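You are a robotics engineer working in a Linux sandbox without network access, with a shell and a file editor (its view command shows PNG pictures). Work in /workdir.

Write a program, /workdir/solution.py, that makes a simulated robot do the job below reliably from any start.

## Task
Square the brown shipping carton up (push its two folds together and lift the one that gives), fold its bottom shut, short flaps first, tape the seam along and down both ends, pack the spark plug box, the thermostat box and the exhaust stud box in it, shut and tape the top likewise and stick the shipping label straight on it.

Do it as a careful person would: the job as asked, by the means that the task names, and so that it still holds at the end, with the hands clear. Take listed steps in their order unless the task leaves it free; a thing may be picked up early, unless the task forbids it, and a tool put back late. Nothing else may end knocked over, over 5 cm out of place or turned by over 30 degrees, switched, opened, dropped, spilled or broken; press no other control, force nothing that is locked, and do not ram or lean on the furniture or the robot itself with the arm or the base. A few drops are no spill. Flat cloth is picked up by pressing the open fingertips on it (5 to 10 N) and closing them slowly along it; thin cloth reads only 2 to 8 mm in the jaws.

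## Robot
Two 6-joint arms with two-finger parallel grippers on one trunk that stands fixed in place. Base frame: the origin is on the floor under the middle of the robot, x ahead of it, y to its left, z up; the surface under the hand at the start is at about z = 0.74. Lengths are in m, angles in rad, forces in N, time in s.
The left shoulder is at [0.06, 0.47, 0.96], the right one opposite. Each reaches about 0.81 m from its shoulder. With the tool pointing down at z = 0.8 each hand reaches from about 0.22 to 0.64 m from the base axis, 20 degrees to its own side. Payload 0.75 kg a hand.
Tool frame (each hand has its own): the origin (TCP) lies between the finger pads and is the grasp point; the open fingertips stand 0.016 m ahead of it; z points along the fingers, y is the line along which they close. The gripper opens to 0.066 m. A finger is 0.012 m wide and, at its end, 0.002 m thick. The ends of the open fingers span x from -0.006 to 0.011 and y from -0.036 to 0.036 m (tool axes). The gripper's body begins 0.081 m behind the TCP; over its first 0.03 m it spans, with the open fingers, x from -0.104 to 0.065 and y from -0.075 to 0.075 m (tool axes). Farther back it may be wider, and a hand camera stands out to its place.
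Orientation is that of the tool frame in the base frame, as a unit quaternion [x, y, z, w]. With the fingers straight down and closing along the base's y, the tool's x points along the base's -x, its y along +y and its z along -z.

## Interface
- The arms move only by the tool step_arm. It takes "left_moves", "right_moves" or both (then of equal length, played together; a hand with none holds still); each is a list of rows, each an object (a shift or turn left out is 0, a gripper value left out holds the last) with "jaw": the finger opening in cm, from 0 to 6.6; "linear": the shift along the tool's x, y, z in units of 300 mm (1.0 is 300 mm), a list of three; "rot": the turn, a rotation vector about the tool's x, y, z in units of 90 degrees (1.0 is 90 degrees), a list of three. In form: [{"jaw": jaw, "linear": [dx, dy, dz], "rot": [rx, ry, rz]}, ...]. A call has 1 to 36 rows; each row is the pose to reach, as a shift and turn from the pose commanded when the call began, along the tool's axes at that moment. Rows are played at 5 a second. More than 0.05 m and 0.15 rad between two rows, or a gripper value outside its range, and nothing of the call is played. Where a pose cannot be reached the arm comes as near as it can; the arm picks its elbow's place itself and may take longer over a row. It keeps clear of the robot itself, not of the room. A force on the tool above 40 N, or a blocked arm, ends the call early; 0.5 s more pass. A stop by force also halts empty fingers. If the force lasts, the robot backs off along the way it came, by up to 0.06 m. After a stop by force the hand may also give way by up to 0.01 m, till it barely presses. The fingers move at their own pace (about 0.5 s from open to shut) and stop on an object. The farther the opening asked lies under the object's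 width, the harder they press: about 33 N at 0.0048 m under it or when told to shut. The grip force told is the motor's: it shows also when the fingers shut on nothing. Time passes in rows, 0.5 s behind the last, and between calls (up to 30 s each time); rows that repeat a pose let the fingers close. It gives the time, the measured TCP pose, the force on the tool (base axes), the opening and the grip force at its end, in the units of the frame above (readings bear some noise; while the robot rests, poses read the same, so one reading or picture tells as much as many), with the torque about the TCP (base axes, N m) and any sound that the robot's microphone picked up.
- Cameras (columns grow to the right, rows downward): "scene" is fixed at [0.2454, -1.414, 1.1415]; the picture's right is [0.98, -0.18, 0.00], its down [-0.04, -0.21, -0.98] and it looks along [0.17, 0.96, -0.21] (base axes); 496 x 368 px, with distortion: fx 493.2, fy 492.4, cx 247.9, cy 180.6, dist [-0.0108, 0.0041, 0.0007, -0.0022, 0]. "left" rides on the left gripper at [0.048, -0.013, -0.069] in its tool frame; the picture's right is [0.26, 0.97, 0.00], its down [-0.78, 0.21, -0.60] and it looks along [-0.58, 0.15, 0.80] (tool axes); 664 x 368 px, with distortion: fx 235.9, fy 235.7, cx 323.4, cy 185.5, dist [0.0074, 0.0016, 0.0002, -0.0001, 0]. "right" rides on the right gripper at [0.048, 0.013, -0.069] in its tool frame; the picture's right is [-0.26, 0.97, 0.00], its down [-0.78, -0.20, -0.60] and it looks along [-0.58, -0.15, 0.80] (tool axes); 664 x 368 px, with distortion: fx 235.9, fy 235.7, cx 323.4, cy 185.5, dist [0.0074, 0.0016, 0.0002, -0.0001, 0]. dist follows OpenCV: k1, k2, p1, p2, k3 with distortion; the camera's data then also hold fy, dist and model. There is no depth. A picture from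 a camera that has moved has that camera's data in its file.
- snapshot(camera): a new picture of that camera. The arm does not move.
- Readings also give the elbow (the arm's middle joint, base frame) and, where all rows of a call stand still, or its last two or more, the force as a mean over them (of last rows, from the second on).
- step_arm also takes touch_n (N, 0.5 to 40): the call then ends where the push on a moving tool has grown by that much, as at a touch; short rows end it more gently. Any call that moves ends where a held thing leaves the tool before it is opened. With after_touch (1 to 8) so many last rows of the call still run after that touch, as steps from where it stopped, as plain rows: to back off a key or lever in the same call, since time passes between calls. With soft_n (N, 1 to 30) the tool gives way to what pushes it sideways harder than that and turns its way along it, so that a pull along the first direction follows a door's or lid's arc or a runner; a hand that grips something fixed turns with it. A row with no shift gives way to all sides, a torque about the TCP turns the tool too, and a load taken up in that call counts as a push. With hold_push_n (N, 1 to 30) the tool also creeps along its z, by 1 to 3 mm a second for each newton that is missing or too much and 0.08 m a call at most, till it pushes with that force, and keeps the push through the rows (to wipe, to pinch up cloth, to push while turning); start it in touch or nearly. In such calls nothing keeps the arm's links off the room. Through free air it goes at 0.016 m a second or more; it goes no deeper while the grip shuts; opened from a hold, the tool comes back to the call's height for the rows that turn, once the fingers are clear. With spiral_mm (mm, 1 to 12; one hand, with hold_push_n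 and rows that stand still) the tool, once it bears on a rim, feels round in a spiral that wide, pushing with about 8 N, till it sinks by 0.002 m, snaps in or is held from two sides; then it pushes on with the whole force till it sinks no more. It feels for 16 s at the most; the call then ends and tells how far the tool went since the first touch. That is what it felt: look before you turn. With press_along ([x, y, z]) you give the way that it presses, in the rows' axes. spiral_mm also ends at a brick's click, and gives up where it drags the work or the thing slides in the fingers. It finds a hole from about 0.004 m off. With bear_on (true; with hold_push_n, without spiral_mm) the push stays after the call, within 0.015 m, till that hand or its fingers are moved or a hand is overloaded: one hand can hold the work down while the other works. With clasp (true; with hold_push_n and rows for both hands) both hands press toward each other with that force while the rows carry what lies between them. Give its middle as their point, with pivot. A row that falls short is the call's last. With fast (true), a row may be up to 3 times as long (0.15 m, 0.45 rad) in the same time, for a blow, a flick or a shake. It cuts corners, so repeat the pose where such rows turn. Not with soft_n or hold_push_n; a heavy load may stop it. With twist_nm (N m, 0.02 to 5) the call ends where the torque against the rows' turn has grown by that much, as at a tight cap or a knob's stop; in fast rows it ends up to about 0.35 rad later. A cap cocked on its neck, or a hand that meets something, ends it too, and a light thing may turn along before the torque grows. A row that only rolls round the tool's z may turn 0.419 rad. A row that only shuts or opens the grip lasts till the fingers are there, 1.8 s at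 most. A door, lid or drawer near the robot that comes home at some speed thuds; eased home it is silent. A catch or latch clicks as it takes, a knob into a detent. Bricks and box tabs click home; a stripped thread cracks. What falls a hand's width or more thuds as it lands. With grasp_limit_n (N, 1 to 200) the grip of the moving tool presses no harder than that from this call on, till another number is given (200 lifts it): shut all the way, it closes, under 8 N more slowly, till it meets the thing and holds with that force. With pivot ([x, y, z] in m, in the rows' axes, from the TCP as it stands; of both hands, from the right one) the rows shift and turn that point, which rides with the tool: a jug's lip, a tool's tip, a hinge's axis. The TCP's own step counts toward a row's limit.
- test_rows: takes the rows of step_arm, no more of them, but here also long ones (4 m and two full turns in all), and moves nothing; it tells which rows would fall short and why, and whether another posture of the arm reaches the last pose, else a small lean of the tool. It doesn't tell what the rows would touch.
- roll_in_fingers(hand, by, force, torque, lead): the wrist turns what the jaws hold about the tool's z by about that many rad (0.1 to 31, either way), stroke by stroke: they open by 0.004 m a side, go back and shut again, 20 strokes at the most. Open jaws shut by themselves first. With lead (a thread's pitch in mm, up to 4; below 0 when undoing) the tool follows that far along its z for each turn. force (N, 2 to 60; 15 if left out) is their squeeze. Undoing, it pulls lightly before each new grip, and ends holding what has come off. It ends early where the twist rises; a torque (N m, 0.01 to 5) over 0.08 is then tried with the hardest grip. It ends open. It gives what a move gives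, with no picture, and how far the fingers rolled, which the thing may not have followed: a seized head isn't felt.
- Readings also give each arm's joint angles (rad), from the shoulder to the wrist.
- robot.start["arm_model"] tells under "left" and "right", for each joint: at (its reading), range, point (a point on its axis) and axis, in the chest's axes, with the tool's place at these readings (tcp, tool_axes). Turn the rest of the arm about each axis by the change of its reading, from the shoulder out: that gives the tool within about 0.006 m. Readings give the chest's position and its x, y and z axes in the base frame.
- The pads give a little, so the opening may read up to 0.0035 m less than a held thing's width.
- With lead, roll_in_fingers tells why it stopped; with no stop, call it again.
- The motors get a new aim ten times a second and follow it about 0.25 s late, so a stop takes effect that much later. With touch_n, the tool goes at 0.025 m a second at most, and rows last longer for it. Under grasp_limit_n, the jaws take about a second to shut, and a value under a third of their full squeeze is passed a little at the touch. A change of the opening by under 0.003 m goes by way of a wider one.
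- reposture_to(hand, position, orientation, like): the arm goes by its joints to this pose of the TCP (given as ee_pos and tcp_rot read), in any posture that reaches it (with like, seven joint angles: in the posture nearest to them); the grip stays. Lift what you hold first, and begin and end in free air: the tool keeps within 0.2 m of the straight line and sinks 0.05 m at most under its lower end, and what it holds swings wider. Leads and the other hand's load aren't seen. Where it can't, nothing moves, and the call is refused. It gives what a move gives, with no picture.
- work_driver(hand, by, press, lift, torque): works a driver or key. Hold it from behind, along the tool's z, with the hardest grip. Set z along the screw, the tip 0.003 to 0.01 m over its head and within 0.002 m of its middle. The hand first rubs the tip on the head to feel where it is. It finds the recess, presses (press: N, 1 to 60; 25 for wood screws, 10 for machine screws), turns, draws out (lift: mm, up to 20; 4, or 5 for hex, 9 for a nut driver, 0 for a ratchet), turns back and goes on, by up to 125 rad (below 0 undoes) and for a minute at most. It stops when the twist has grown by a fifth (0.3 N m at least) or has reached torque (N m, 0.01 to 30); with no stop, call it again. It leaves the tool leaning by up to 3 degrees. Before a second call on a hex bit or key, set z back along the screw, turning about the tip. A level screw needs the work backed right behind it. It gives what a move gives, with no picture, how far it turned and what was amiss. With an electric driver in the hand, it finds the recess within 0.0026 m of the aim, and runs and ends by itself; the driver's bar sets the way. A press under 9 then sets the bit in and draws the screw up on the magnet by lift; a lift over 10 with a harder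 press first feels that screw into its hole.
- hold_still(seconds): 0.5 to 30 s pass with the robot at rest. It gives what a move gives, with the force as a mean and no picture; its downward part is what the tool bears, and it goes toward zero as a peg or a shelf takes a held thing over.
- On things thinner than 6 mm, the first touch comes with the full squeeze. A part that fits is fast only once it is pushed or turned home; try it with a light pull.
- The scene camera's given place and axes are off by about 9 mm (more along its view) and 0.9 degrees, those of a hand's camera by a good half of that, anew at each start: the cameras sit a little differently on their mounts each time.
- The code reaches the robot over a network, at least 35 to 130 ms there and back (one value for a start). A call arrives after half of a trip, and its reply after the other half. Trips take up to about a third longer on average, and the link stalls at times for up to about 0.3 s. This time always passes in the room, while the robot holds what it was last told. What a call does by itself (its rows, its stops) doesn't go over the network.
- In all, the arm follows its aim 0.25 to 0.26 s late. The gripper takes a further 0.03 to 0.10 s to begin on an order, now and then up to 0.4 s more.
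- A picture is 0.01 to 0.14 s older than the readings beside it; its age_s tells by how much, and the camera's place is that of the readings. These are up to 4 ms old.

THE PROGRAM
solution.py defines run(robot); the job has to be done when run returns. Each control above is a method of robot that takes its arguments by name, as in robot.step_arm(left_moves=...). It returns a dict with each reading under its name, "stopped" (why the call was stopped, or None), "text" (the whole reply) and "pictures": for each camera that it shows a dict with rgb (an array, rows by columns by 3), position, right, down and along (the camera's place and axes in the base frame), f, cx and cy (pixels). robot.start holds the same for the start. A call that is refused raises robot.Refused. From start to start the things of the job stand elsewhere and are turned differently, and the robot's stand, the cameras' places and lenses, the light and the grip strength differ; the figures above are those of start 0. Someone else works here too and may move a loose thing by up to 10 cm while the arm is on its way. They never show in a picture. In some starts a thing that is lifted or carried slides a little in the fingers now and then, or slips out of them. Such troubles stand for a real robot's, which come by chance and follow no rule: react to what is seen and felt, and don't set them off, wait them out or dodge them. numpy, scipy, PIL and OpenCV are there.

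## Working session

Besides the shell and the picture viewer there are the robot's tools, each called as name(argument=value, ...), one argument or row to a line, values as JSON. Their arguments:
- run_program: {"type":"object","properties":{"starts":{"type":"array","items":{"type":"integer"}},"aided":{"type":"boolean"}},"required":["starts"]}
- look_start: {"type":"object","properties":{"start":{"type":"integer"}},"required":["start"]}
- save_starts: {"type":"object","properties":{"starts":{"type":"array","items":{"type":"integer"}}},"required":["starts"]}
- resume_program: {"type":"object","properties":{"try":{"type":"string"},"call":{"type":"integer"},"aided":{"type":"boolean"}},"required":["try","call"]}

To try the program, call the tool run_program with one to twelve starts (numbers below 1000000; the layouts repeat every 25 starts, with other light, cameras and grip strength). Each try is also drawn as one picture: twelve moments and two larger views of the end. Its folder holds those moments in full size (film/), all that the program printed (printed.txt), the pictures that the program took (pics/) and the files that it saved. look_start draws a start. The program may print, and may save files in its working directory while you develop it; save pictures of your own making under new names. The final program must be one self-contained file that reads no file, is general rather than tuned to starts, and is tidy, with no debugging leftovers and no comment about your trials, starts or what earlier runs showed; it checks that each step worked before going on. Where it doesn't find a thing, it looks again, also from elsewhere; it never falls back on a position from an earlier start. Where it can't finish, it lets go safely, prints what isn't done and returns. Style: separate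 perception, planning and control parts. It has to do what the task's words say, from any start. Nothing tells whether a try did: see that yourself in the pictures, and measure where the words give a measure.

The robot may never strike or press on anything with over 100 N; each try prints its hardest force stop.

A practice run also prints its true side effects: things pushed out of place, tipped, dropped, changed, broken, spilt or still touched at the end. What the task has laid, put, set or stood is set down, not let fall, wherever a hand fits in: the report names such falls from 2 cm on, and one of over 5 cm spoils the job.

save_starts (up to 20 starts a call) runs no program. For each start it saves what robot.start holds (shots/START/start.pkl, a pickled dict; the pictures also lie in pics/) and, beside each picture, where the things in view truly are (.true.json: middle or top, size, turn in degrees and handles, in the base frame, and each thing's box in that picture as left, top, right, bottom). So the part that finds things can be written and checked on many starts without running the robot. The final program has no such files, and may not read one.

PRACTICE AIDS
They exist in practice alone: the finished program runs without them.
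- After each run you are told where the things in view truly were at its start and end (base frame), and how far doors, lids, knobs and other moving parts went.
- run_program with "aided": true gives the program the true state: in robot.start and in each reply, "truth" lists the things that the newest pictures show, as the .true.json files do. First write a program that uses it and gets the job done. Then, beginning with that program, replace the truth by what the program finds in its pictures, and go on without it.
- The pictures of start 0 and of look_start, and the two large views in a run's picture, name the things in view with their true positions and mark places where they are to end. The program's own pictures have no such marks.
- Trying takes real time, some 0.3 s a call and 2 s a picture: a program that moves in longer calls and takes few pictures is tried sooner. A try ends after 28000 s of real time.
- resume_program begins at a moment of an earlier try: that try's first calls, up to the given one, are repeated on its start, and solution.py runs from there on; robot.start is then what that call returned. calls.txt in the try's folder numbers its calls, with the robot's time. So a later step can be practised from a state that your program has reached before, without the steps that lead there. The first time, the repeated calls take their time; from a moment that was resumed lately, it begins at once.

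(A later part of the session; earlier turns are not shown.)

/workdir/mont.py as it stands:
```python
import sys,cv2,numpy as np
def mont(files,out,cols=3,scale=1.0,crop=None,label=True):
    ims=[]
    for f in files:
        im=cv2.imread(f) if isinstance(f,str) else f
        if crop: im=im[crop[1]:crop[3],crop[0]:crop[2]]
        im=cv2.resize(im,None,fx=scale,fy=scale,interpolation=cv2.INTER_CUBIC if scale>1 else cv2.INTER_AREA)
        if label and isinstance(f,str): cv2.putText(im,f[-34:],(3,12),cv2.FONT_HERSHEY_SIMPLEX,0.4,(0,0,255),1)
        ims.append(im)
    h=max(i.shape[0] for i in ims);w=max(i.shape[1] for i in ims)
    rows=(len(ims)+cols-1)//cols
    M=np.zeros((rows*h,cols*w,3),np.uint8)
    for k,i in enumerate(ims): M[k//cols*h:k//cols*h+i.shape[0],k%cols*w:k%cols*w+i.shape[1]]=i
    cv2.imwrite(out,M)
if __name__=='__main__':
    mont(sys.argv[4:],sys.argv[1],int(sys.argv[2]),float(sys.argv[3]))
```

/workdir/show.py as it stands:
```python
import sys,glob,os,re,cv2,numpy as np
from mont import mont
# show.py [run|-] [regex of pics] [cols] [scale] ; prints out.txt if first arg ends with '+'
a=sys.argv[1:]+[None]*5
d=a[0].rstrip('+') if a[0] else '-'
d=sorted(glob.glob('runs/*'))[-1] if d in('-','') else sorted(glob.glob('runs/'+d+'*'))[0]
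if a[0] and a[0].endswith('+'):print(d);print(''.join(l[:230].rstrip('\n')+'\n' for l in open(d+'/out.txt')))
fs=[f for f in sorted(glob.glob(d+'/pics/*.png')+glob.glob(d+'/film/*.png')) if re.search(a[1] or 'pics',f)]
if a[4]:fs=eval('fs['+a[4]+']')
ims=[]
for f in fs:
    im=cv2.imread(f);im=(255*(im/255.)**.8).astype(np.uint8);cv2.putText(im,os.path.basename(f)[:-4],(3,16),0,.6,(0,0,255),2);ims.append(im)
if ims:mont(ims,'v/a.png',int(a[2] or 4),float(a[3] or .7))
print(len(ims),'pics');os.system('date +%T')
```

View /workdir/v/a.png

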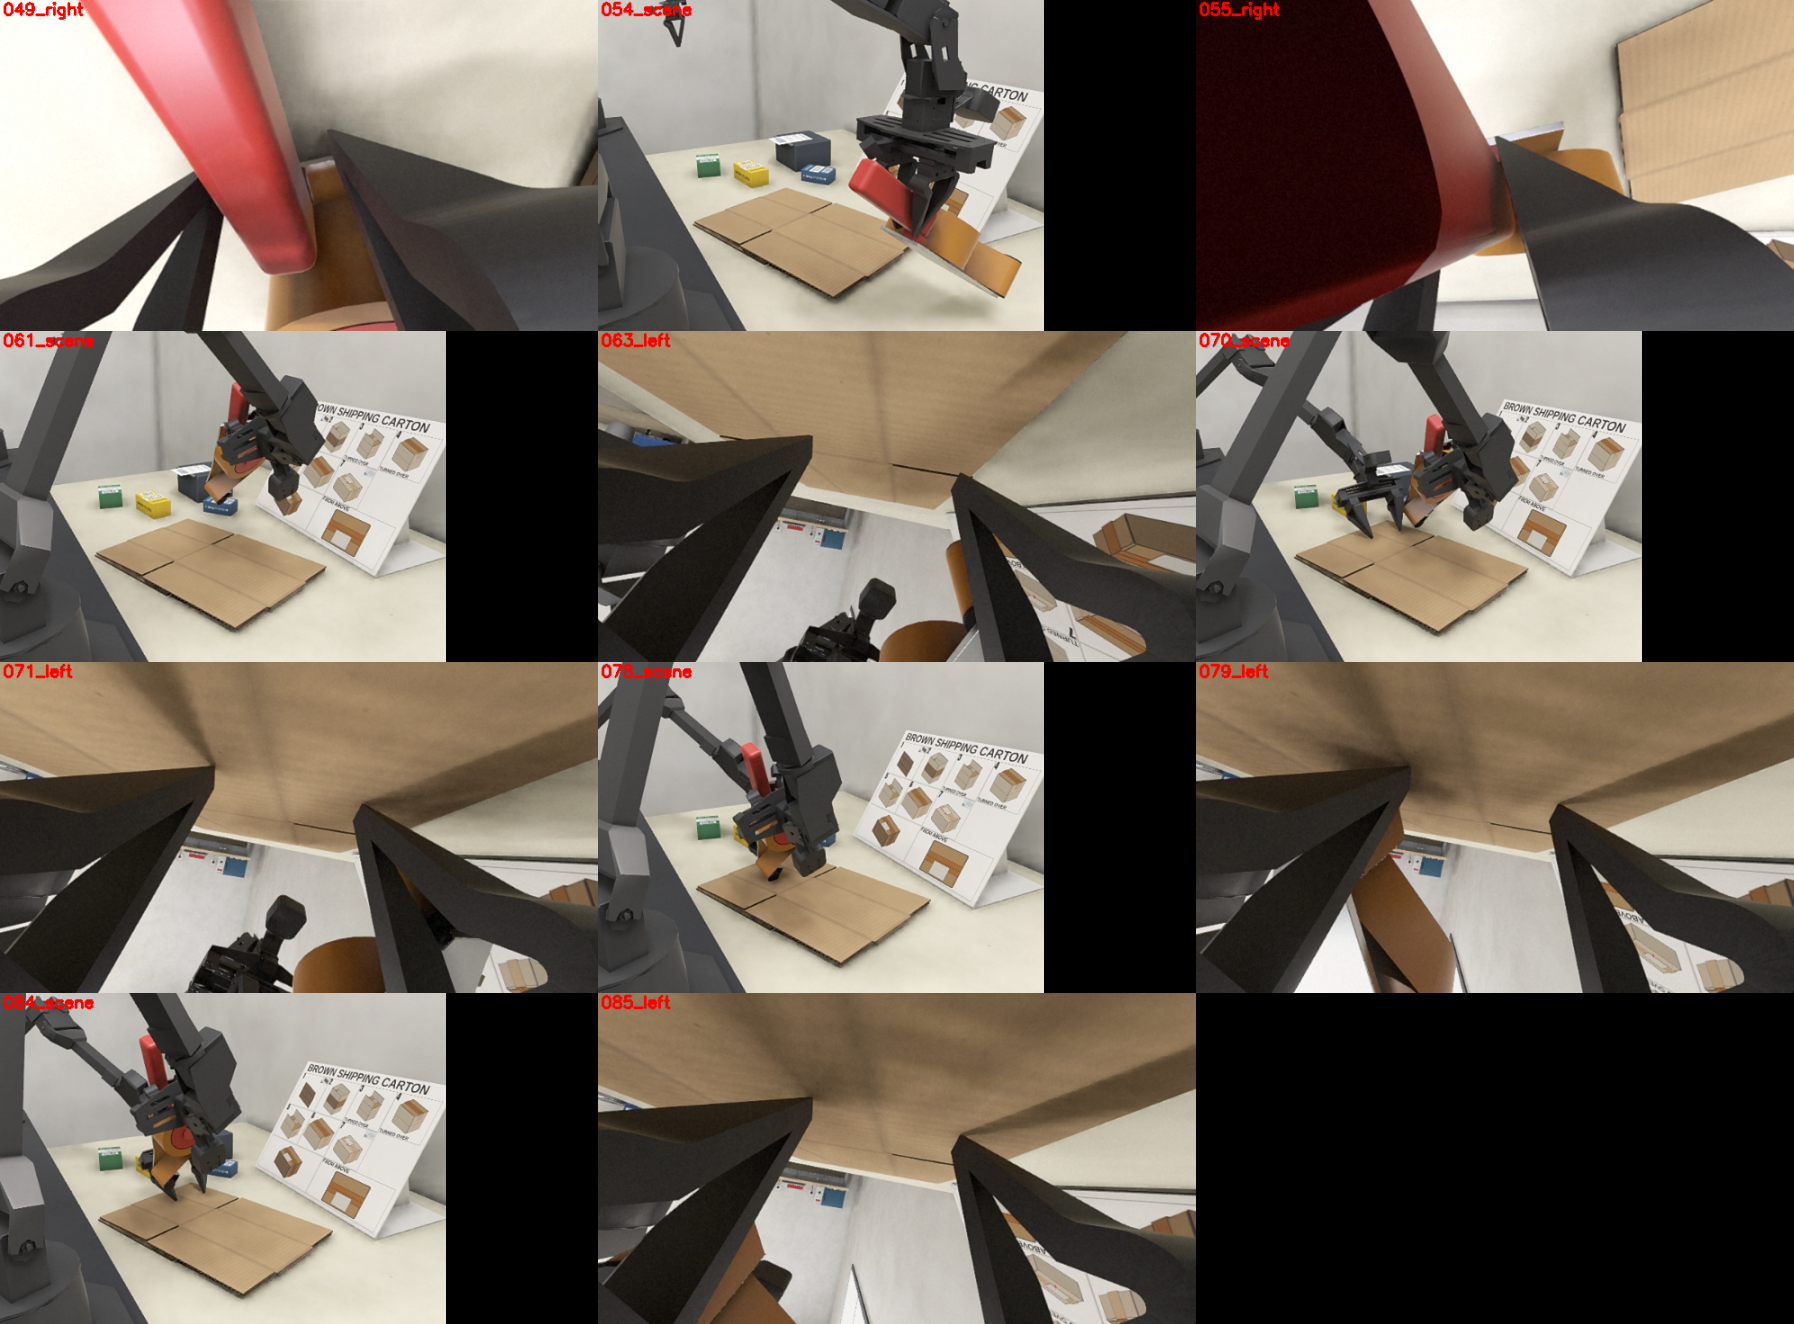

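```bash
cd /workdir && cat dev/t2.py dev/t3.py; cat runs/017_start14/out.txt | cut -c1-220; ls runs/003_start10/pics runs/004_start16/pics runs/016_start14/pics runs/006_start14/pics | tr '\n' ' '
```

```text
exec(open('/workdir/dev/lib.py').read())
V=[v for v in views('016') if v.chain.name=='right']
G=on_table(.404,-.486,10*DEG)
def rect(v,z,x0,x1,y0,y1,s):
    gx,gy=np.meshgrid(np.arange(x0,x1,1/s),np.arange(y1,y0,-1/s))
    im=sample(v.raw,v.project(G(np.stack([gx,gy,0*gx+z],-1)*1e-3)))[...,::-1];im=np.ascontiguousarray((255*(im/255)**.8).astype(np.uint8));o=im.copy()
    for x in range(x0,x1,10):
        cv2.line(o,(int((x-x0)*s),0),(int((x-x0)*s),9999),(255,0,0),1)
        if x%20==0:cv2.putText(im,str(x),(int((x-x0)*s),12),0,.45,(255,0,0));cv2.putText(o,str(x),(int((x-x0)*s),12),0,.45,(255,0,0))
    for y in range(y0,y1,10):
        cv2.line(o,(0,int((y1-y)*s)),(9999,int((y1-y)*s)),(255,0,0),1)
        for i in(im,o):cv2.putText(i,str(y),(0,int((y1-y)*s)),0,.45,(255,0,0))
    return cv2.addWeighted(im,.7,o,.3,0)
def crop(v,s=5):
    x,y=v.project(G((.135,-.045,.03))).astype(int);return img(v,s,.55)[(y-55)*s:(y+55)*s,(x-60)*s:(x+60)*s]
mont([rect(V[1],53,100,170,-70,-10,8),rect(V[5],53,100,170,-70,-10,8),rect(V[3],53,100,170,-70,-10,8),crop(V[1]),crop(V[5]),crop(V[3])],'v/a.png',3,.9)
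for v in V:print(G.local(v.pose.p))
exec(open('/workdir/dev/lib.py').read())
print(RC.low/DEG,RC.high/DEG)
for d in (90,75,60,50):
    grip=tips_at(vec(-.187,.035,-.021),pointing(0,d*DEG))
    print('dip',d,'pick',feas(RC,[on_table(x,y,10*DEG,.029)@Pose((.1425,-.053,0))@grip for x,y in((.404,-.486),(.404,-.44),(.404,-.636),(.504,-.536))]))
    for cx,cy,az in((.4,-.1,0),(.4,-.1,-20),(.4,-.1,20),(.45,-.15,0)):
      for top in(.105,.181):
        S=on_table(cx,cy,az*DEG,top)
        def gun(x,z,lean):return S@Pose((x,0,z),axes(-EY,-EZ)@rot_z(lean*DEG))
        P=[gun(.126,-.05,-5),gun(.126,0,-5),gun(.11,.012,0),gun(.05,.012,15),gun(0,.012,30),gun(-.05,.012,45),gun(-.11,.012,55),gun(-.126,-.06,55),gun(-.126,-.06,25)]
        print('  ',cx,cy,az,top,feas(RC,[p@grip for p in P]))
[36 67s] at fresh c [-141.   54.    2.] h [-234.   37.    1.] 10.0 0 w 0.0449 F [-0.8  1.2 -6.4] dq [-4.  4.  1.  0. -2. -2.]
[38 68s] shut fresh c [-141.   55.    2.] h [-235.   37.    1.] 10.0 0 w 0.0218 F [-1.2 -0.3 -1.9] dq [-6.  4.  1. -2. -4. -2.]
[39 70s] 2cm fresh c [-140.   55.   -2.] h [-234.   38.    3.] 9.0 5 w 0.0218 F [ -2.   -0.3 -15.2] dq [-4. 19.  1. -7. -0.  7.]
[42 74s] up fresh c [-141.   54.  -32.] h [-216.   38.   24.] 8.0 39 w 0.0218 F [  1.5   0.3 -15.8] dq [-13.  16.   9. -16.   1.  14.]
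[43 78s] later fresh c [-140.   54.  -30.] h [-215.   38.   26.] 8.0 38 w 0.0218 F [  1.5   0.3 -15.8] dq [-13.  16.   9. -16.   1.  14.]
[43 78s] cpu 0.1
[43 78s] CHECKPOINT gunpick
[47 88s] vertical fresh c [-140.   49.  -35.] h [-215.   32.   20.] 67.0 124 w 0.0218 F [12.7  4.  -6.6] dq [ 2.  3. -2.  2. -3. 11.]
[50 94s]  l tip [ 0.423 -0.062  0.755] err [ 3.2 -1.8  8.8] F [-10.7  14.7  12.4] w 0.0659
[51 96s] 0.025 fresh c [-140.   49.  -35.] h [-215.   32.   20.] 65.0 124 w 0.0218 F [4.1 0.9 2.1] dq [ -0.  -0.   1.   5.   1. -12.]
[52 98s] 0.012 fresh c [-140.   48.  -35.] h [-215.   33.   21.] 65.0 124 w 0.0218 F [-3.9 -1.2  2.1] dq [-0. -0.  1.  9.  0. -7.]
[53 99s] 0.005 fresh c [-140.   49.  -35.] h [-215.   33.   21.] 65.0 124 w 0.0218 F [-5.7 -2.   2.6] dq [-0.  1.  2.  9.  1. -5.]
[56 100s] 0.07 fresh c [-139.   49.  -35.] h [-216.   32.   20.] 63.0 123 w 0.0218 F [ 19.8   3.4 -13.8] dq [ -6.  11.  -3.  14.   0. -27.]
[56 100s]  None None None lbf=0 fbf=0 bbf=0 rbf=-0 ltf=0 btf=0 rtf=-0 lw=2 bw=178 rw=2
[57 102s] 0.05 fresh c [-138.   50.  -29.] h [-220.   32.   18.] 56.0 118 w 0.0218 F [ 19.4   3.9 -14.4] dq [-10.  15.  -8.  13.   2. -34.]
[57 102s]  None None None lbf=0 fbf=0 bbf=0 rbf=-0 ltf=0 btf=0 rtf=-0 lw=2 bw=178 rw=2
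[58 104s] 0.02 fresh c [-138.   49.  -27.] h [-221.   31.   16.] 56.0 116 w 0.0218 F [ 14.7   4.2 -12.9] dq [ -2.   8.  -8.  12.   5. -14.]
[58 104s]  None None None lbf=0 fbf=0 bbf=0 rbf=-0 ltf=0 btf=0 rtf=-0 lw=2 bw=178 rw=2
[59 107s] -0.02 fresh c [-138.   50.  -27.] h [-221.   32.   15.] 56.0 116 w 0.0218 F [ 13.1   2.4 -12.9] dq [ -2.   9.  -5.  11.   7. -14.]
[59 107s]  None None None lbf=0 fbf=0 bbf=0 rbf=-0 ltf=0 btf=0 rtf=-0 lw=2 bw=178 rw=2
[60 110s] -0.06 fresh c [-137.   49.  -24.] h [-222.   31.   14.] 51.0 113 w 0.0218 F [ 10.9   4.1 -11.5] dq [ -0.   1.  -3.  14.   7. -21.]
[60 110s]  None None None lbf=0 fbf=0 bbf=0 rbf=-0 ltf=0 btf=0 rtf=-0 lw=2 bw=178 rw=2
[62 110s]  fresh c [-137.   49.  -24.] h [-222.   31.   14.] 51.0 113 w 0.0218 F [ 10.9   4.1 -11.5] dq [ -0.   1.  -3.  14.   7. -21.]
[63 111s] 0.02 fresh c [-137.   48.  -24.] h [-222.   32.   14.] 53.0 112 w 0.0218 F [ 10.4   3.1 -16.5] dq [ -0.  13.  -0. -12.   3.  -9.]
[64 113s] 0.04 fresh c [-137.   48.  -24.] h [-222.   31.   14.] 53.0 112 w 0.0218 F [ -0.5  -0.7 -16.5] dq [ -0.  11.   2. -15.   1.  -6.]
[65 116s] 0.07 fresh c [-137.   50.  -24.] h [-222.   32.   14.] 53.0 111 w 0.0218 F [ -0.6  -0.3 -16.9] dq [ -0.  10.   5. -18.   2.  -8.]
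[67 116s]  fresh c [-137.   50.  -24.] h [-222.   32.   14.] 53.0 111 w 0.0218 F [ -0.6  -0.3 -16.9] dq [ -0.  10.   5. -18.   2.  -8.]
[67 116s]  None None None lbf=0 fbf=0 bbf=0 rbf=-0 ltf=0 btf=0 rtf=-0 lw=2 bw=178 rw=2
[67 116s] cpu 0.3
[68 117s] CHECKPOINT gunlay
runs/003_start10/pics: 000_left.json 000_left.png 000_right.json 000_right.png 000_scene.json 000_scene.png 002_right.json 002_right.png 007_right.json 007_right.png 011_right.json 011_right.png 016_right.json 016_right.png 021_right.json 021_right.png 026_right.json 026_right.png 031_right.json 031_right.png 036_right.json 036_right.png 041_right.json 041_right.png 045_right.json 045_right.png 047_left.json 047_left.png 049_left.json 049_left.png  runs/004_start16/pics: 000_left.json 000_left.png 000_right.json 000_right.png 000_scene.json 000_scene.png 004_left.json 004_left.png 006_left.json 006_left.png 009_left.json 009_left.png 013_left.json 013_left.png 014_scene.json 014_scene.png 016_left.json 016_left.png 019_left.json 019_left.png 021_left.json 021_left.png 024_left.json 024_left.png 025_scene.json 025_scene.png 027_left.json 027_left.png 030_left.json 030_left.png 032_left.json 032_left.png 035_left.json 035_left.png 036_scene.json 036_scene.png 038_left.json 038_left.png 040_left.json 040_left.png 042_left.json 042_left.png 045_left.json 045_left.png 046_scene.json 046_scene.png 049_left.json 049_left.png 051_left.json 051_left.png 054_left.json 054_left.png 057_left.json 057_left.png 058_scene.json 058_scene.png 061_left.json 061_left.png 063_left.json 063_left.png 066_left.json 066_left.png 068_left.json 068_left.png 073_right.json 073_right.png 076_right.json 076_right.png 078_right.json 078_right.png 080_right.json 080_right.png 081_scene.json 081_scene.png 083_right.json 083_right.png 086_right.json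 086_right.png 088_right.json 088_right.png 090_right.json 090_right.png 091_scene.json 091_scene.png 093_right.json 093_right.png 096_right.json 096_right.png 098_right.json 098_right.png 101_right.json 101_right.png 102_scene.json 102_scene.png 104_right.json 104_right.png 106_right.json 106_right.png 108_right.json 108_right.png 111_right.json 111_right.png 112_scene.json 112_scene.png 114_right.json 114_right.png 116_right.json 116_right.png 119_right.json 119_right.png 121_right.json 121_right.png 122_scene.json 122_scene.png 124_right.json 124_right.png 126_right.json 126_right.png 128_right.json 128_right.png 130_right.json 130_right.png  runs/006_start14/pics: 000_left.json 000_left.png 000_right.json 000_right.png 000_scene.json 000_scene.png 002_left.json 002_left.png 003_right.json 003_right.png 006_left.json 006_left.png 007_right.json 007_right.png 010_left.json 010_left.png 012_left.json 012_left.png 015_left.json 015_left.png 017_left.json 017_left.png 020_left.json 020_left.png 022_left.json 022_left.png 025_right.json 025_right.png 027_right.json 027_right.png 030_right.json 030_right.png 033_right.json 033_right.png 035_right.json 035_right.png 038_right.json 038_right.png 042_scene.json 042_scene.png 043_left.json 043_left.png 044_right.json 044_right.png  runs/016_start14/pics: 115_scene.json 115_scene.png 119_scene.json 119_scene.png 127_scene.json 127_scene.png 130_right.json 130_right.png 132_right.json 132_right.png 134_right.json 134_right.png 137_right.json 137_right.png 139_right.json 139_right.png 141_right.json 141_right.png 143_right.json 143_right.png 144_scene.json 144_scene.png 145_left.json 145_left.png 146_right.json 146_right.png 
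```

```bash
cd /workdir && python3 show.py 016 '1[34].*right' 3 1.0 0:6
```

```text
22:25:30
6 pics
```

View /workdir/v/a.png

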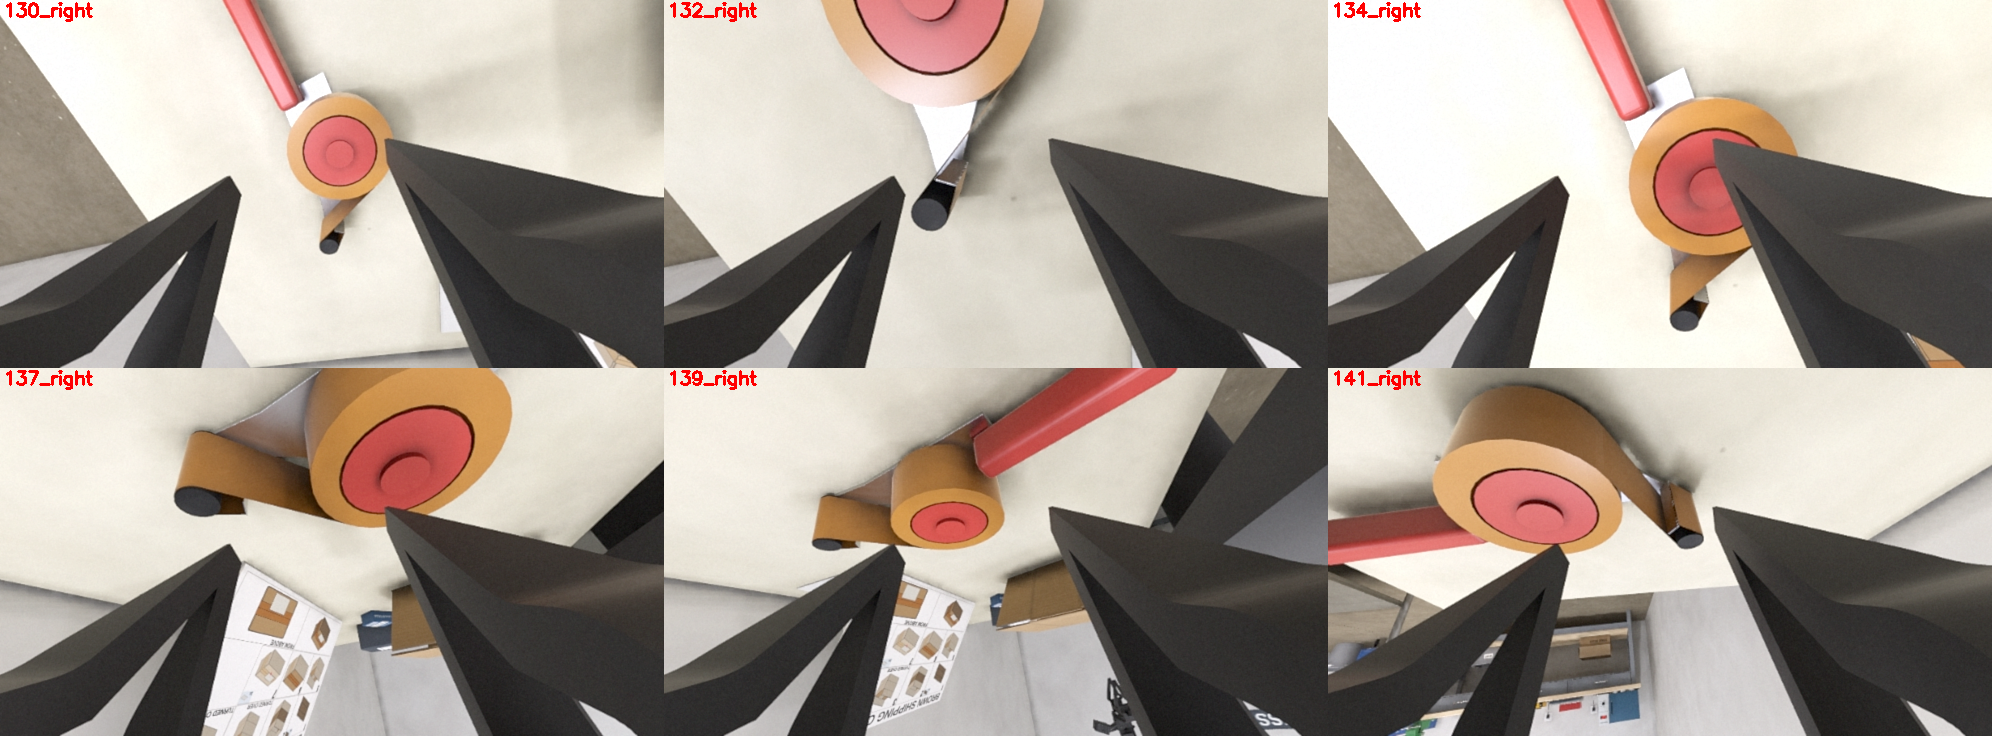

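```bash
cd /workdir && for r in 010 011 012 013 014 015 016; do echo == $r; tail -1 runs/${r}*/solution.py; cut -c1-200 runs/${r}*/out.txt | sed 's/array//g' | head -24; done
```

```text
== 010
STAGES='calibrate sq4'.split();RESUME=('006_start14','calibrate')
[43 77s] table [([-195.8,   -0.2,    5.7]), ([200.2,   2. ,   4.4])] [([-9., -2., 15.]), ([ -1., -14.,  14.])] dip [64, 62] 2.0 0.751 0.742
[48 82s] ready [([-190.5,    0.9,    5.9]), ([191.4,   1.8,   9.7])] [([-14.,  -3.,   8.]), ([ -3., -10.,   5.])] dip [65, 62] 2.0 0.751 0.742
[49 83s] touch [([-190.3,   -0.1,    5.9]), ([183.9,  -1.4,   6.1])] [([-13.,  -2.,  10.]), ([ 6., 13., -9.])] dip [65, 62] 2.0 0.751 0.742
[52 84s] 10 [([-189.9,    0. ,    6.2]), ([183.8,  -0.1,   8.7])] [([-13.,  -2.,   9.]), ([10., 16., -9.])] dip [65, 62] 2.0 0.752 0.743
[53 85s] 15 [([-189.9,    0. ,    6.2]), ([183. ,  -0.1,  11.6])] [([-13.,  -2.,  10.]), ([ 14.,  14., -10.])] dip [65, 63] 3.6 0.755 0.743
[54 86s] 20 [([-190.1,    1. ,    6.2]), ([183.8,   0.7,  14.2])] [([-14.,  -3.,  12.]), ([18., 15., -9.])] dip [65, 63] 4.5 0.757 0.742
[55 88s] arc 12 [([-189.5,    0. ,    5.6]), ([181.3,   1.1,  31.6])] [([-9.,  4., 12.]), ([10., -3., -8.])] dip [62, 61] 11.7 0.776 0.743
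[56 90s] arc 20 [([-187.4,   -0. ,    6.7]), ([178.2,   1.7,  53. ])] [([-6.,  5.,  9.]), ([ 9.,  0., -7.])] dip [58, 59] 20.2 0.797 0.743
[57 92s] arc 30 [([-186.1,   -1.3,    7.5]), ([168.8,   1.8,  76.5])] [([-5.,  1.,  6.]), ([ 6., -0., -8.])] dip [54, 55] 30.0 0.821 0.744
[58 95s] arc 45 [([-186.6,   -2. ,    8.3]), ([145.1,   2.3, 107.9])] [([-4.,  2.,  9.]), ([ 7.,  2., -4.])] dip [47, 51] 45.4 0.852 0.744
[59 97s] arc 60 [([-186.3,   -2.1,    8.6]), ([116.5,   1.8, 132.3])] [([-5.,  2.,  8.]), ([ 8., 11.,  0.])] dip [47, 45] 60.4 0.877 0.744
[60 98s] arc 75 [([-186.4,   -2.5,    7.8]), ([ 78.6,   2.1, 150.4])] [([-5.,  1., 10.]), ([ 6., -0.,  1.])] dip [47, 45] 76.9 0.894 0.745
[61 100s] arc 90 [([-186.7,   -1.5,    7.8]), ([ 40.9,   3.9, 157.4])] [([-5.,  1.,  8.]), ([  5., -11.,   3.])] dip [47, 45] 91.4 0.899 0.745
[63 102s] back 80 [([-186.5,   -1.5,    8. ]), ([ 64.7,   2.7, 153.2])] [([-5.,  2.,  8.]), ([ 2.,  6., 14.])] dip [47, 45] 82.5 0.897 0.745
[64 103s] back 70 [([-186.5,   -1.5,    8. ]), ([ 89.3,   2.8, 146.2])] [([-5.,  2.,  8.]), ([ 3.,  3., 14.])] dip [47, 45] 72.5 0.89 0.745
[65 105s] back 60 [([-186.5,   -1.5,    8. ]), ([115. ,   2.3, 133.1])] [([-6.,  2.,  9.]), ([  5., -11.,  12.])] dip [47, 45] 61.3 0.878 0.744
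[66 106s] back 50 [([-186.5,   -1.5,    8. ]), ([134.2,   3. , 119.1])] [([-6.,  1.,  8.]), ([ 4., -9.,  9.])] dip [47, 48] 51.8 0.864 0.744
[67 108s] back 40 [([-186.5,   -1.5,    8. ]), ([151.7,   2.9, 101. ])] [([-8.,  2., 10.]), ([  5., -10.,   9.])] dip [47, 51] 42.0 0.846 0.744
[68 109s] back 30 [([-186.5,   -1.5,    8. ]), ([167.2,   1.2,  78.7])] [([-8.,  1., 10.]), ([8., 5., 9.])] dip [47, 55] 31.7 0.824 0.744
[69 110s] back 20 [([-186.5,   -1.5,    8. ]), ([177.6,   1.1,  55. ])] [([-8.,  1., 10.]), ([13.,  2., 10.])] dip [47, 58] 21.6 0.8 0.744
[71 116s]  [0.365, -0.062, 0.744] -72.0 1 lbf=0 fbf=0 bbf=0 rbf=-0 ltf=0 btf=0 rtf=-0 lw=21 bw=159 rw=21
[72 120s] again [0.365, -0.064, 0.745] -72.0 2 lbf=0 fbf=0 rbf=-0 ltf=0 ftf=0 btf=0 rtf=-0 lw=92 bw=88 rw=92
[73 135s]  [0.367, -0.064, 0.745] -71.0 2 lbf=0 fbf=0 rbf=-0 ltf=0 ftf=0 btf=0 rtf=-0 lw=92 bw=88 rw=92
[74 137s] back 80 [([-187. ,   -2. ,    7.7]), ([ 63.5,   3.9, 154. ])] [([-8.,  1.,  9.]), ([ 1.,  3., 14.])] dip [47, 44] 83.1 0.897 0.745
== 011
STAGES='sq4 hold flap1'.split();RESUME=('010_start14','sq4')
[85 151s] 0.0022456272758047957 [ 0.3655 -0.0645  0.8218]
[87 157s] press l tip [0.341 0.013 0.901] err [ 1.2 -1.2  1.5] F [ 3.2 -2.   7.9] w 0.0601
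[87 157s] press r tip [ 0.407 -0.171  0.894] err [ 3.9 -1.  11.4] F [-2.7 -3.4  2.4] w 0.0601
[87 157s]  [0.365, -0.064, 0.742] -72.0 0 lbf=0 fbf=1 bbf=0 rbf=-0 ltf=0 btf=0 rtf=-0 lw=91 bw=89 rw=91
[88 159s] free l tip [0.34  0.013 0.9  ] err [ 0.8 -0.9 -0.1] F [ 1.5 -1.6  5.5] w 0.0601
[88 159s] free r tip [ 0.418 -0.219  0.903] err [-0.4 -1.9  0.7] F [-2.5  1.1 -9. ] w 0.0601
[88 159s]  [0.356, -0.047, 0.742] -75.0 0 lbf=0 fbf=1 bbf=0 rbf=-0 ltf=1 btf=0 rtf=-0 lw=42 bw=138 rw=42
[88 159s] cpu 0.1
[88 159s] CHECKPOINT hold
[91 171s] at 45 [0.341, -0.028, 0.747] -86.0 3 lbf=0 fbf=1 bbf=0 rbf=0 ltf=1 btf=0 rtf=-0 lw=46 bw=134 rw=46
[91 171s]  r tip [ 0.308 -0.202  0.809] err [-1.4  0.7 -0.5] F [  9.3   0.8 -13. ] w 0.0
[92 172s] released [0.339, -0.027, 0.742] -88.0 0 lbf=0 fbf=1 bbf=0 rbf=0 ltf=1 btf=0 rtf=-0 lw=42 bw=138 rw=42
[93 178s] at 90 [0.322, -0.015, 0.752] -98.0 5 lbf=0 bbf=0 rbf=0 ltf=1 ftf=0 btf=0 rtf=-0 lw=48 bw=132 rw=48
[93 178s]  r tip [ 0.338 -0.182  0.82 ] err [-1.4  3.5  0.9] F [7.5 1.3 6.1] w 0.0
[94 181s] released [0.322, -0.015, 0.742] -98.0 0 lbf=0 bbf=0 rbf=0 ltf=1 ftf=0 btf=0 rtf=-0 lw=47 bw=133 rw=47
[95 188s] at 120 [0.325, -0.016, 0.746] -96.0 2 lbf=0 bbf=0 rbf=0 ltf=1 ftf=0 btf=0 rtf=-0 lw=58 bw=122 rw=58
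[95 188s]  r tip [ 0.36  -0.181  0.817] err [-0.   3.4  1.9] F [-4.7 -5.3 10.2] w 0.0
[97 192s] released [0.321, -0.012, 0.742] -98.0 0 lbf=0 bbf=0 rbf=-0 ltf=1 ftf=0 btf=0 rtf=-0 lw=50 bw=130 rw=50
[99 198s]  [0.321, -0.012, 0.742] -98.0 0 lbf=0 bbf=0 rbf=-0 ltf=1 ftf=0 btf=0 rtf=-0 lw=50 bw=130 rw=50
[100 204s] at 105 [0.322, -0.012, 0.75] -98.0 4 lbf=0 bbf=0 rbf=-0 ltf=1 ftf=0 btf=0 rtf=-0 lw=50 bw=130 rw=50
[101 206s] left off [0.321, -0.012, 0.749] -98.0 4 lbf=0 bbf=0 rbf=-0 ltf=1 ftf=0 btf=0 rtf=-0 lw=50 bw=130 rw=50
[102 210s] right off [0.322, -0.011, 0.742] -98.0 0 lbf=0 bbf=0 rbf=-0 ltf=1 ftf=0 btf=0 rtf=-0 lw=49 bw=131 rw=49
[103 211s] right off [0.322, -0.011, 0.742] -98.0 0 lbf=0 bbf=0 rbf=-0 ltf=1 ftf=0 btf=0 rtf=-0 lw=49 bw=131 rw=49
[106 217s]  [0.322, -0.011, 0.742] -98.0 0 fbf=1 bbf=0 rbf=-0 ltf=1 ftf=0 btf=0 rtf=-0 lw=49 bw=131 rw=49
== 012
STAGES='sq4 flap2'.split();RESUME=('010_start14','sq4')
[87 156s]  [0.366, -0.064, 0.742] -72.0 0 lbf=0 fbf=1 bbf=0 rbf=-0 ltf=1 ftf=0 btf=0 rtf=-0 lw=91 bw=89 rw=91
[88 158s] at 30 [0.368, -0.063, 0.742] -73.0 0 lbf=0 fbf=1 bbf=0 rbf=-0 ltf=24 ftf=0 btf=0 rtf=-0 lw=91 bw=89 rw=91
[88 158s]  l tip [0.431 0.057 0.818] err [ 4.4  7.5 -2.5] F [-9.5 14.   7.9] w 0.0
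[89 159s] released [0.367, -0.063, 0.742] -73.0 0 lbf=0 fbf=1 bbf=0 rbf=-0 ltf=8 ftf=0 btf=0 rtf=-0 lw=91 bw=89 rw=91
[90 161s] at 60 [0.372, -0.126, 0.742] -73.0 0 lbf=0 fbf=1 bbf=0 rbf=-0 ltf=15 ftf=0 btf=-3 rtf=-0 lw=110 bw=70 rw=110
[90 161s]  l tip [0.411 0.028 0.816] err [-3.6  1.  -5. ] F [-12.7  10.2   5.4] w 0.0
[91 164s] released [0.373, -0.125, 0.742] -74.0 0 lbf=0 fbf=1 bbf=0 rbf=-0 ltf=8 ftf=0 btf=-1 rtf=-0 lw=110 bw=70 rw=110
[92 167s] at 90 [0.367, -0.135, 0.742] -80.0 0 lbf=0 fbf=1 bbf=0 rbf=-0 ltf=9 ftf=0 btf=-1 rtf=-0 lw=110 bw=70 rw=110
[92 167s]  l tip [0.392 0.016 0.818] err [-2.7  1.2 -3.4] F [-14.5  10.7   4.3] w 0.0
[93 170s] released [0.368, -0.135, 0.742] -80.0 0 lbf=0 fbf=1 bbf=0 rbf=-0 ltf=9 ftf=0 btf=-1 rtf=-0 lw=110 bw=70 rw=110
[94 174s] at 120 [0.364, -0.138, 0.742] -77.0 0 lbf=0 fbf=1 bbf=0 rbf=-0 ltf=10 ftf=0 btf=-1 rtf=-0 lw=110 bw=70 rw=110
[94 174s]  l tip [0.376 0.018 0.818] err [ 2.9  3.8 -3. ] F [-19.2  16.4   5.8] w 0.0
[96 178s] released [0.364, -0.138, 0.742] -77.0 0 lbf=0 fbf=1 bbf=0 rbf=-0 ltf=8 ftf=0 btf=-1 rtf=-0 lw=110 bw=70 rw=110
[98 189s]  [0.364, -0.138, 0.742] -77.0 0 lbf=0 fbf=1 bbf=0 rbf=-0 ltf=8 ftf=0 btf=-1 rtf=-0 lw=110 bw=70 rw=110
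[99 193s] at 105 [0.363, -0.138, 0.742] -76.0 0 lbf=0 fbf=1 bbf=0 rbf=-0 ltf=8 ftf=0 btf=-1 rtf=-0 lw=110 bw=70 rw=110
[101 204s] right light [0.362, -0.139, 0.742] -77.0 0 lbf=0 fbf=1 bbf=0 rbf=-0 ltf=8 ftf=0 btf=-1 rtf=-0 lw=107 bw=73 rw=107
[102 208s] right off [0.362, -0.139, 0.743] -77.0 1 lbf=0 fbf=1 bbf=0 rbf=-0 ltf=8 ftf=1 btf=0 rtf=-0 lw=89 bw=91 rw=89
[104 214s] released [0.363, -0.139, 0.743] -77.0 1 lbf=0 fbf=1 bbf=0 rbf=-0 ltf=8 ftf=1 btf=0 rtf=-0 lw=89 bw=91 rw=89
[107 219s]  [0.364, -0.139, 0.743] -76.0 1 lbf=0 fbf=1 bbf=0 rbf=-0 ltf=8 ftf=1 btf=0 rtf=-0 lw=89 bw=91 rw=89
[107 219s] cpu 0.3
[108 220s] CHECKPOINT flap2
== 013
STAGES='sq4 over1'.split();RESUME=('010_start14','sq4')
[85 151s] Traceback (most recent call last):
  File "solution.py", line 967, in run
    (getattr(JOB, name) if hasattr(JOB, name) else lambda: globals()[name](JOB))()
  File "solution.py", line 967, in <lambda>
    (getattr(JOB, name) if hasattr(JOB, name) else lambda: globals()[name](JOB))()
  File "solution.py", line 1051, in over1
    c.move({R:R.aim-.004*EZ},SLOW);angles('shifted');st('')
TypeError: unsupported operand type(s) for -: 'Pose' and 'float'

== 014
STAGES='sq4 over1'.split();RESUME=('010_start14','sq4')
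[86 153s] !! stopped in row 6 (left hand) the force on the tool passed its limit at 40 N (the readings are from after the stop); the commanded pose is now the measured one
[86 153s] Traceback (most recent call last):
  File "solution.py", line 970, in run
    (getattr(JOB, name) if hasattr(JOB, name) else lambda: globals()[name](JOB))()
  File "solution.py", line 970, in <lambda>
    (getattr(JOB, name) if hasattr(JOB, name) else lambda: globals()[name](JOB))()
  File "solution.py", line 1054, in over1
    c.move({R:R.aim-.004*EZ},SLOW);angles('shifted');st('')
  File "solution.py", line 857, in move
    self.play(**options)
  File "solution.py", line 853, in play
    raise Blocked(trouble)
<run_path>.Blocked: stopped in row 6 (left hand): the force on the tool passed its limit at 40 N (the readings are from after the stop); the commanded pose is now the measured one

== 015
STAGES='sq4 over1'.split();RESUME=('010_start14','sq4')
[86 157s]  [0.354, -0.05, 0.742] -72.0 0 lbf=0 fbf=1 bbf=0 rbf=-0 ltf=2 ftf=0 btf=0 rtf=-0 lw=83 bw=97 rw=83
[87 159s] at 115 [0.354, -0.051, 0.742] -73.0 0 lbf=0 fbf=1 bbf=0 rbf=-0 ltf=4 ftf=0 btf=0 rtf=-0 lw=117 bw=63 rw=117
[87 159s]  r tip [ 0.379 -0.093  0.878] err [ 2.2 -0.8  5.3] F [-12.   -9.7   5.2] w 0.0601
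[89 162s] back [0.349, -0.037, 0.742] -73.0 0 lbf=0 fbf=1 bbf=0 rbf=-0 ltf=2 ftf=0 btf=0 rtf=-0 lw=56 bw=124 rw=56
[90 164s] free [0.349, -0.037, 0.742] -73.0 0 lbf=0 fbf=1 bbf=0 rbf=-0 ltf=2 ftf=0 btf=0 rtf=-0 lw=56 bw=124 rw=56
[91 168s] on [0.349, -0.034, 0.742] -73.0 0 lbf=0 fbf=1 bbf=0 rbf=-0 ltf=2 ftf=0 btf=0 rtf=-0 lw=53 bw=127 rw=53
[92 172s] at 135 [0.346, -0.018, 0.742] -82.0 0 lbf=0 fbf=1 bbf=0 rbf=-0 ltf=2 ftf=0 btf=0 rtf=-0 lw=44 bw=136 rw=44
[92 172s]  r tip [ 0.346 -0.028  0.857] err [ 5.3 -2.6  2.6] F [-10.4 -13.6   2. ] w 0.0601
[94 176s] back [0.346, -0.018, 0.742] -82.0 0 lbf=0 fbf=1 bbf=0 rbf=-0 ltf=2 ftf=0 btf=0 rtf=-0 lw=44 bw=136 rw=44
[95 178s] free [0.346, -0.018, 0.742] -82.0 0 lbf=0 fbf=1 bbf=0 rbf=-0 ltf=2 ftf=0 btf=0 rtf=-0 lw=44 bw=136 rw=44
[96 181s] on [0.346, -0.018, 0.742] -82.0 0 fbf=1 bbf=0 rbf=-0 ltf=2 ftf=0 btf=0 rtf=-0 lw=41 bw=139 rw=41
[97 187s] at 160 [0.346, -0.017, 0.742] -82.0 0 lbf=1 fbf=1 bbf=0 rbf=-0 ltf=2 ftf=0 btf=0 rtf=-0 lw=31 bw=149 rw=31
[97 187s]  r tip [0.3   0.016 0.803] err [ 5.5 -0.9  3.7] F [ -8.5 -14.8   3.6] w 0.0601
[99 191s] back [0.346, -0.017, 0.742] -82.0 0 lbf=1 fbf=1 bbf=0 rbf=-0 ltf=1 btf=0 rtf=-0 lw=34 bw=146 rw=34
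[100 193s] free [0.346, -0.017, 0.742] -82.0 0 lbf=1 fbf=1 bbf=0 rbf=-0 ltf=1 btf=0 rtf=-0 lw=34 bw=146 rw=34
[102 213s]  [0.346, -0.017, 0.742] -82.0 0 lbf=1 fbf=1 bbf=0 rbf=-0 ltf=1 btf=0 rtf=-0 lw=34 bw=146 rw=34
[102 213s] cpu 0.2
[103 214s] CHECKPOINT over1
== 016
STAGES='sq4 over2 gunlook'.split();RESUME=('010_start14','sq4')
[86 157s]  [0.365, -0.064, 0.742] -72.0 0 lbf=0 fbf=1 bbf=0 rbf=-0 ltf=0 ftf=0 btf=0 rtf=-0 lw=91 bw=89 rw=91
[87 158s] at 105 [0.362, -0.047, 0.742] -74.0 0 lbf=0 fbf=1 bbf=0 rbf=-0 ltf=3 ftf=0 btf=0 rtf=-0 lw=101 bw=79 rw=101
[87 158s]  r tip [ 0.394 -0.134  0.888] err [ 3.8 -1.1  7.1] F [-8.9 -6.9  6.2] w 0.0601
[88 160s] at 120 [0.358, -0.038, 0.742] -76.0 0 lbf=0 fbf=1 bbf=0 rbf=-0 ltf=2 ftf=0 btf=0 rtf=-0 lw=112 bw=68 rw=112
[88 160s]  r tip [ 0.381 -0.102  0.871] err [ 2.5 -3.9  2.9] F [-12.2  -9.7   4.5] w 0.0601
[89 162s] at 135 [0.355, -0.032, 0.742] -76.0 0 lbf=0 fbf=1 bbf=0 rbf=-0 ltf=2 ftf=0 btf=0 rtf=-0 lw=104 bw=76 rw=104
[89 162s]  r tip [ 0.388 -0.122  0.848] err [ 2.3 -4.   1.7] F [4.4 1.8 6.4] w 0.0601
[91 163s] at 150 [0.351, -0.022, 0.742] -77.0 0 lbf=0 fbf=1 bbf=0 rbf=-0 ltf=2 ftf=0 btf=0 rtf=-0 lw=88 bw=92 rw=88
[91 163s]  r tip [ 0.392 -0.14   0.819] err [ 0.7 -2.6  1.3] F [3.2 1.1 5.2] w 0.0601
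[92 165s] at 165 [0.35, -0.02, 0.742] -77.0 0 lbf=0 fbf=1 bbf=0 rbf=-0 ltf=2 ftf=0 btf=0 rtf=-0 lw=65 bw=115 rw=65
[92 165s]  r tip [ 0.398 -0.159  0.785] err [ 0.2 -1.8  1. ] F [4.  2.7 5. ] w 0.0601
[93 167s] at 175 [0.351, -0.019, 0.742] -76.0 0 lbf=0 fbf=1 bbf=0 rbf=-0 ltf=2 ftf=0 btf=0 rtf=-0 lw=54 bw=126 rw=54
[93 167s]  r tip [ 0.405 -0.17   0.763] err [ 2.8 -0.4  3.5] F [-12.9  -5.8   8.4] w 0.0601
[95 168s] up [0.35, -0.019, 0.747] -77.0 3 lbf=0 fbf=1 bbf=0 rbf=-0 ltf=2 ftf=0 btf=0 rtf=-0 lw=56 bw=124 rw=56
[96 170s] up [0.349, -0.018, 0.754] -77.0 6 lbf=0 fbf=1 bbf=0 rbf=-0 ltf=2 ftf=0 btf=0 rtf=0 lw=59 bw=121 rw=59
[97 172s] up [0.349, -0.019, 0.751] -78.0 5 lbf=0 fbf=1 bbf=0 rbf=-0 ltf=2 ftf=0 btf=0 rtf=0 lw=68 bw=112 rw=68
[98 174s] up [0.348, -0.019, 0.742] -78.0 0 lbf=0 fbf=1 bbf=0 rbf=-0 ltf=2 ftf=0 btf=0 rtf=0 lw=54 bw=126 rw=54
[99 175s] up [0.348, -0.019, 0.742] -78.0 0 lbf=0 fbf=1 bbf=0 rbf=-0 ltf=2 ftf=0 btf=0 rtf=0 lw=54 bw=126 rw=54
[101 186s]  [0.348, -0.019, 0.742] -78.0 0 lbf=0 fbf=1 bbf=0 rbf=-0 ltf=2 ftf=0 btf=0 rtf=0 lw=54 bw=126 rw=54
[101 186s] cpu 0.2
[102 187s] CHECKPOINT over2
[116 208s] Traceback (most recent call last):
  File "solution.py", line 970, in run
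    (getattr(JOB, name) if hasattr(JOB, name) else lambda: globals()[name](JOB))()
```

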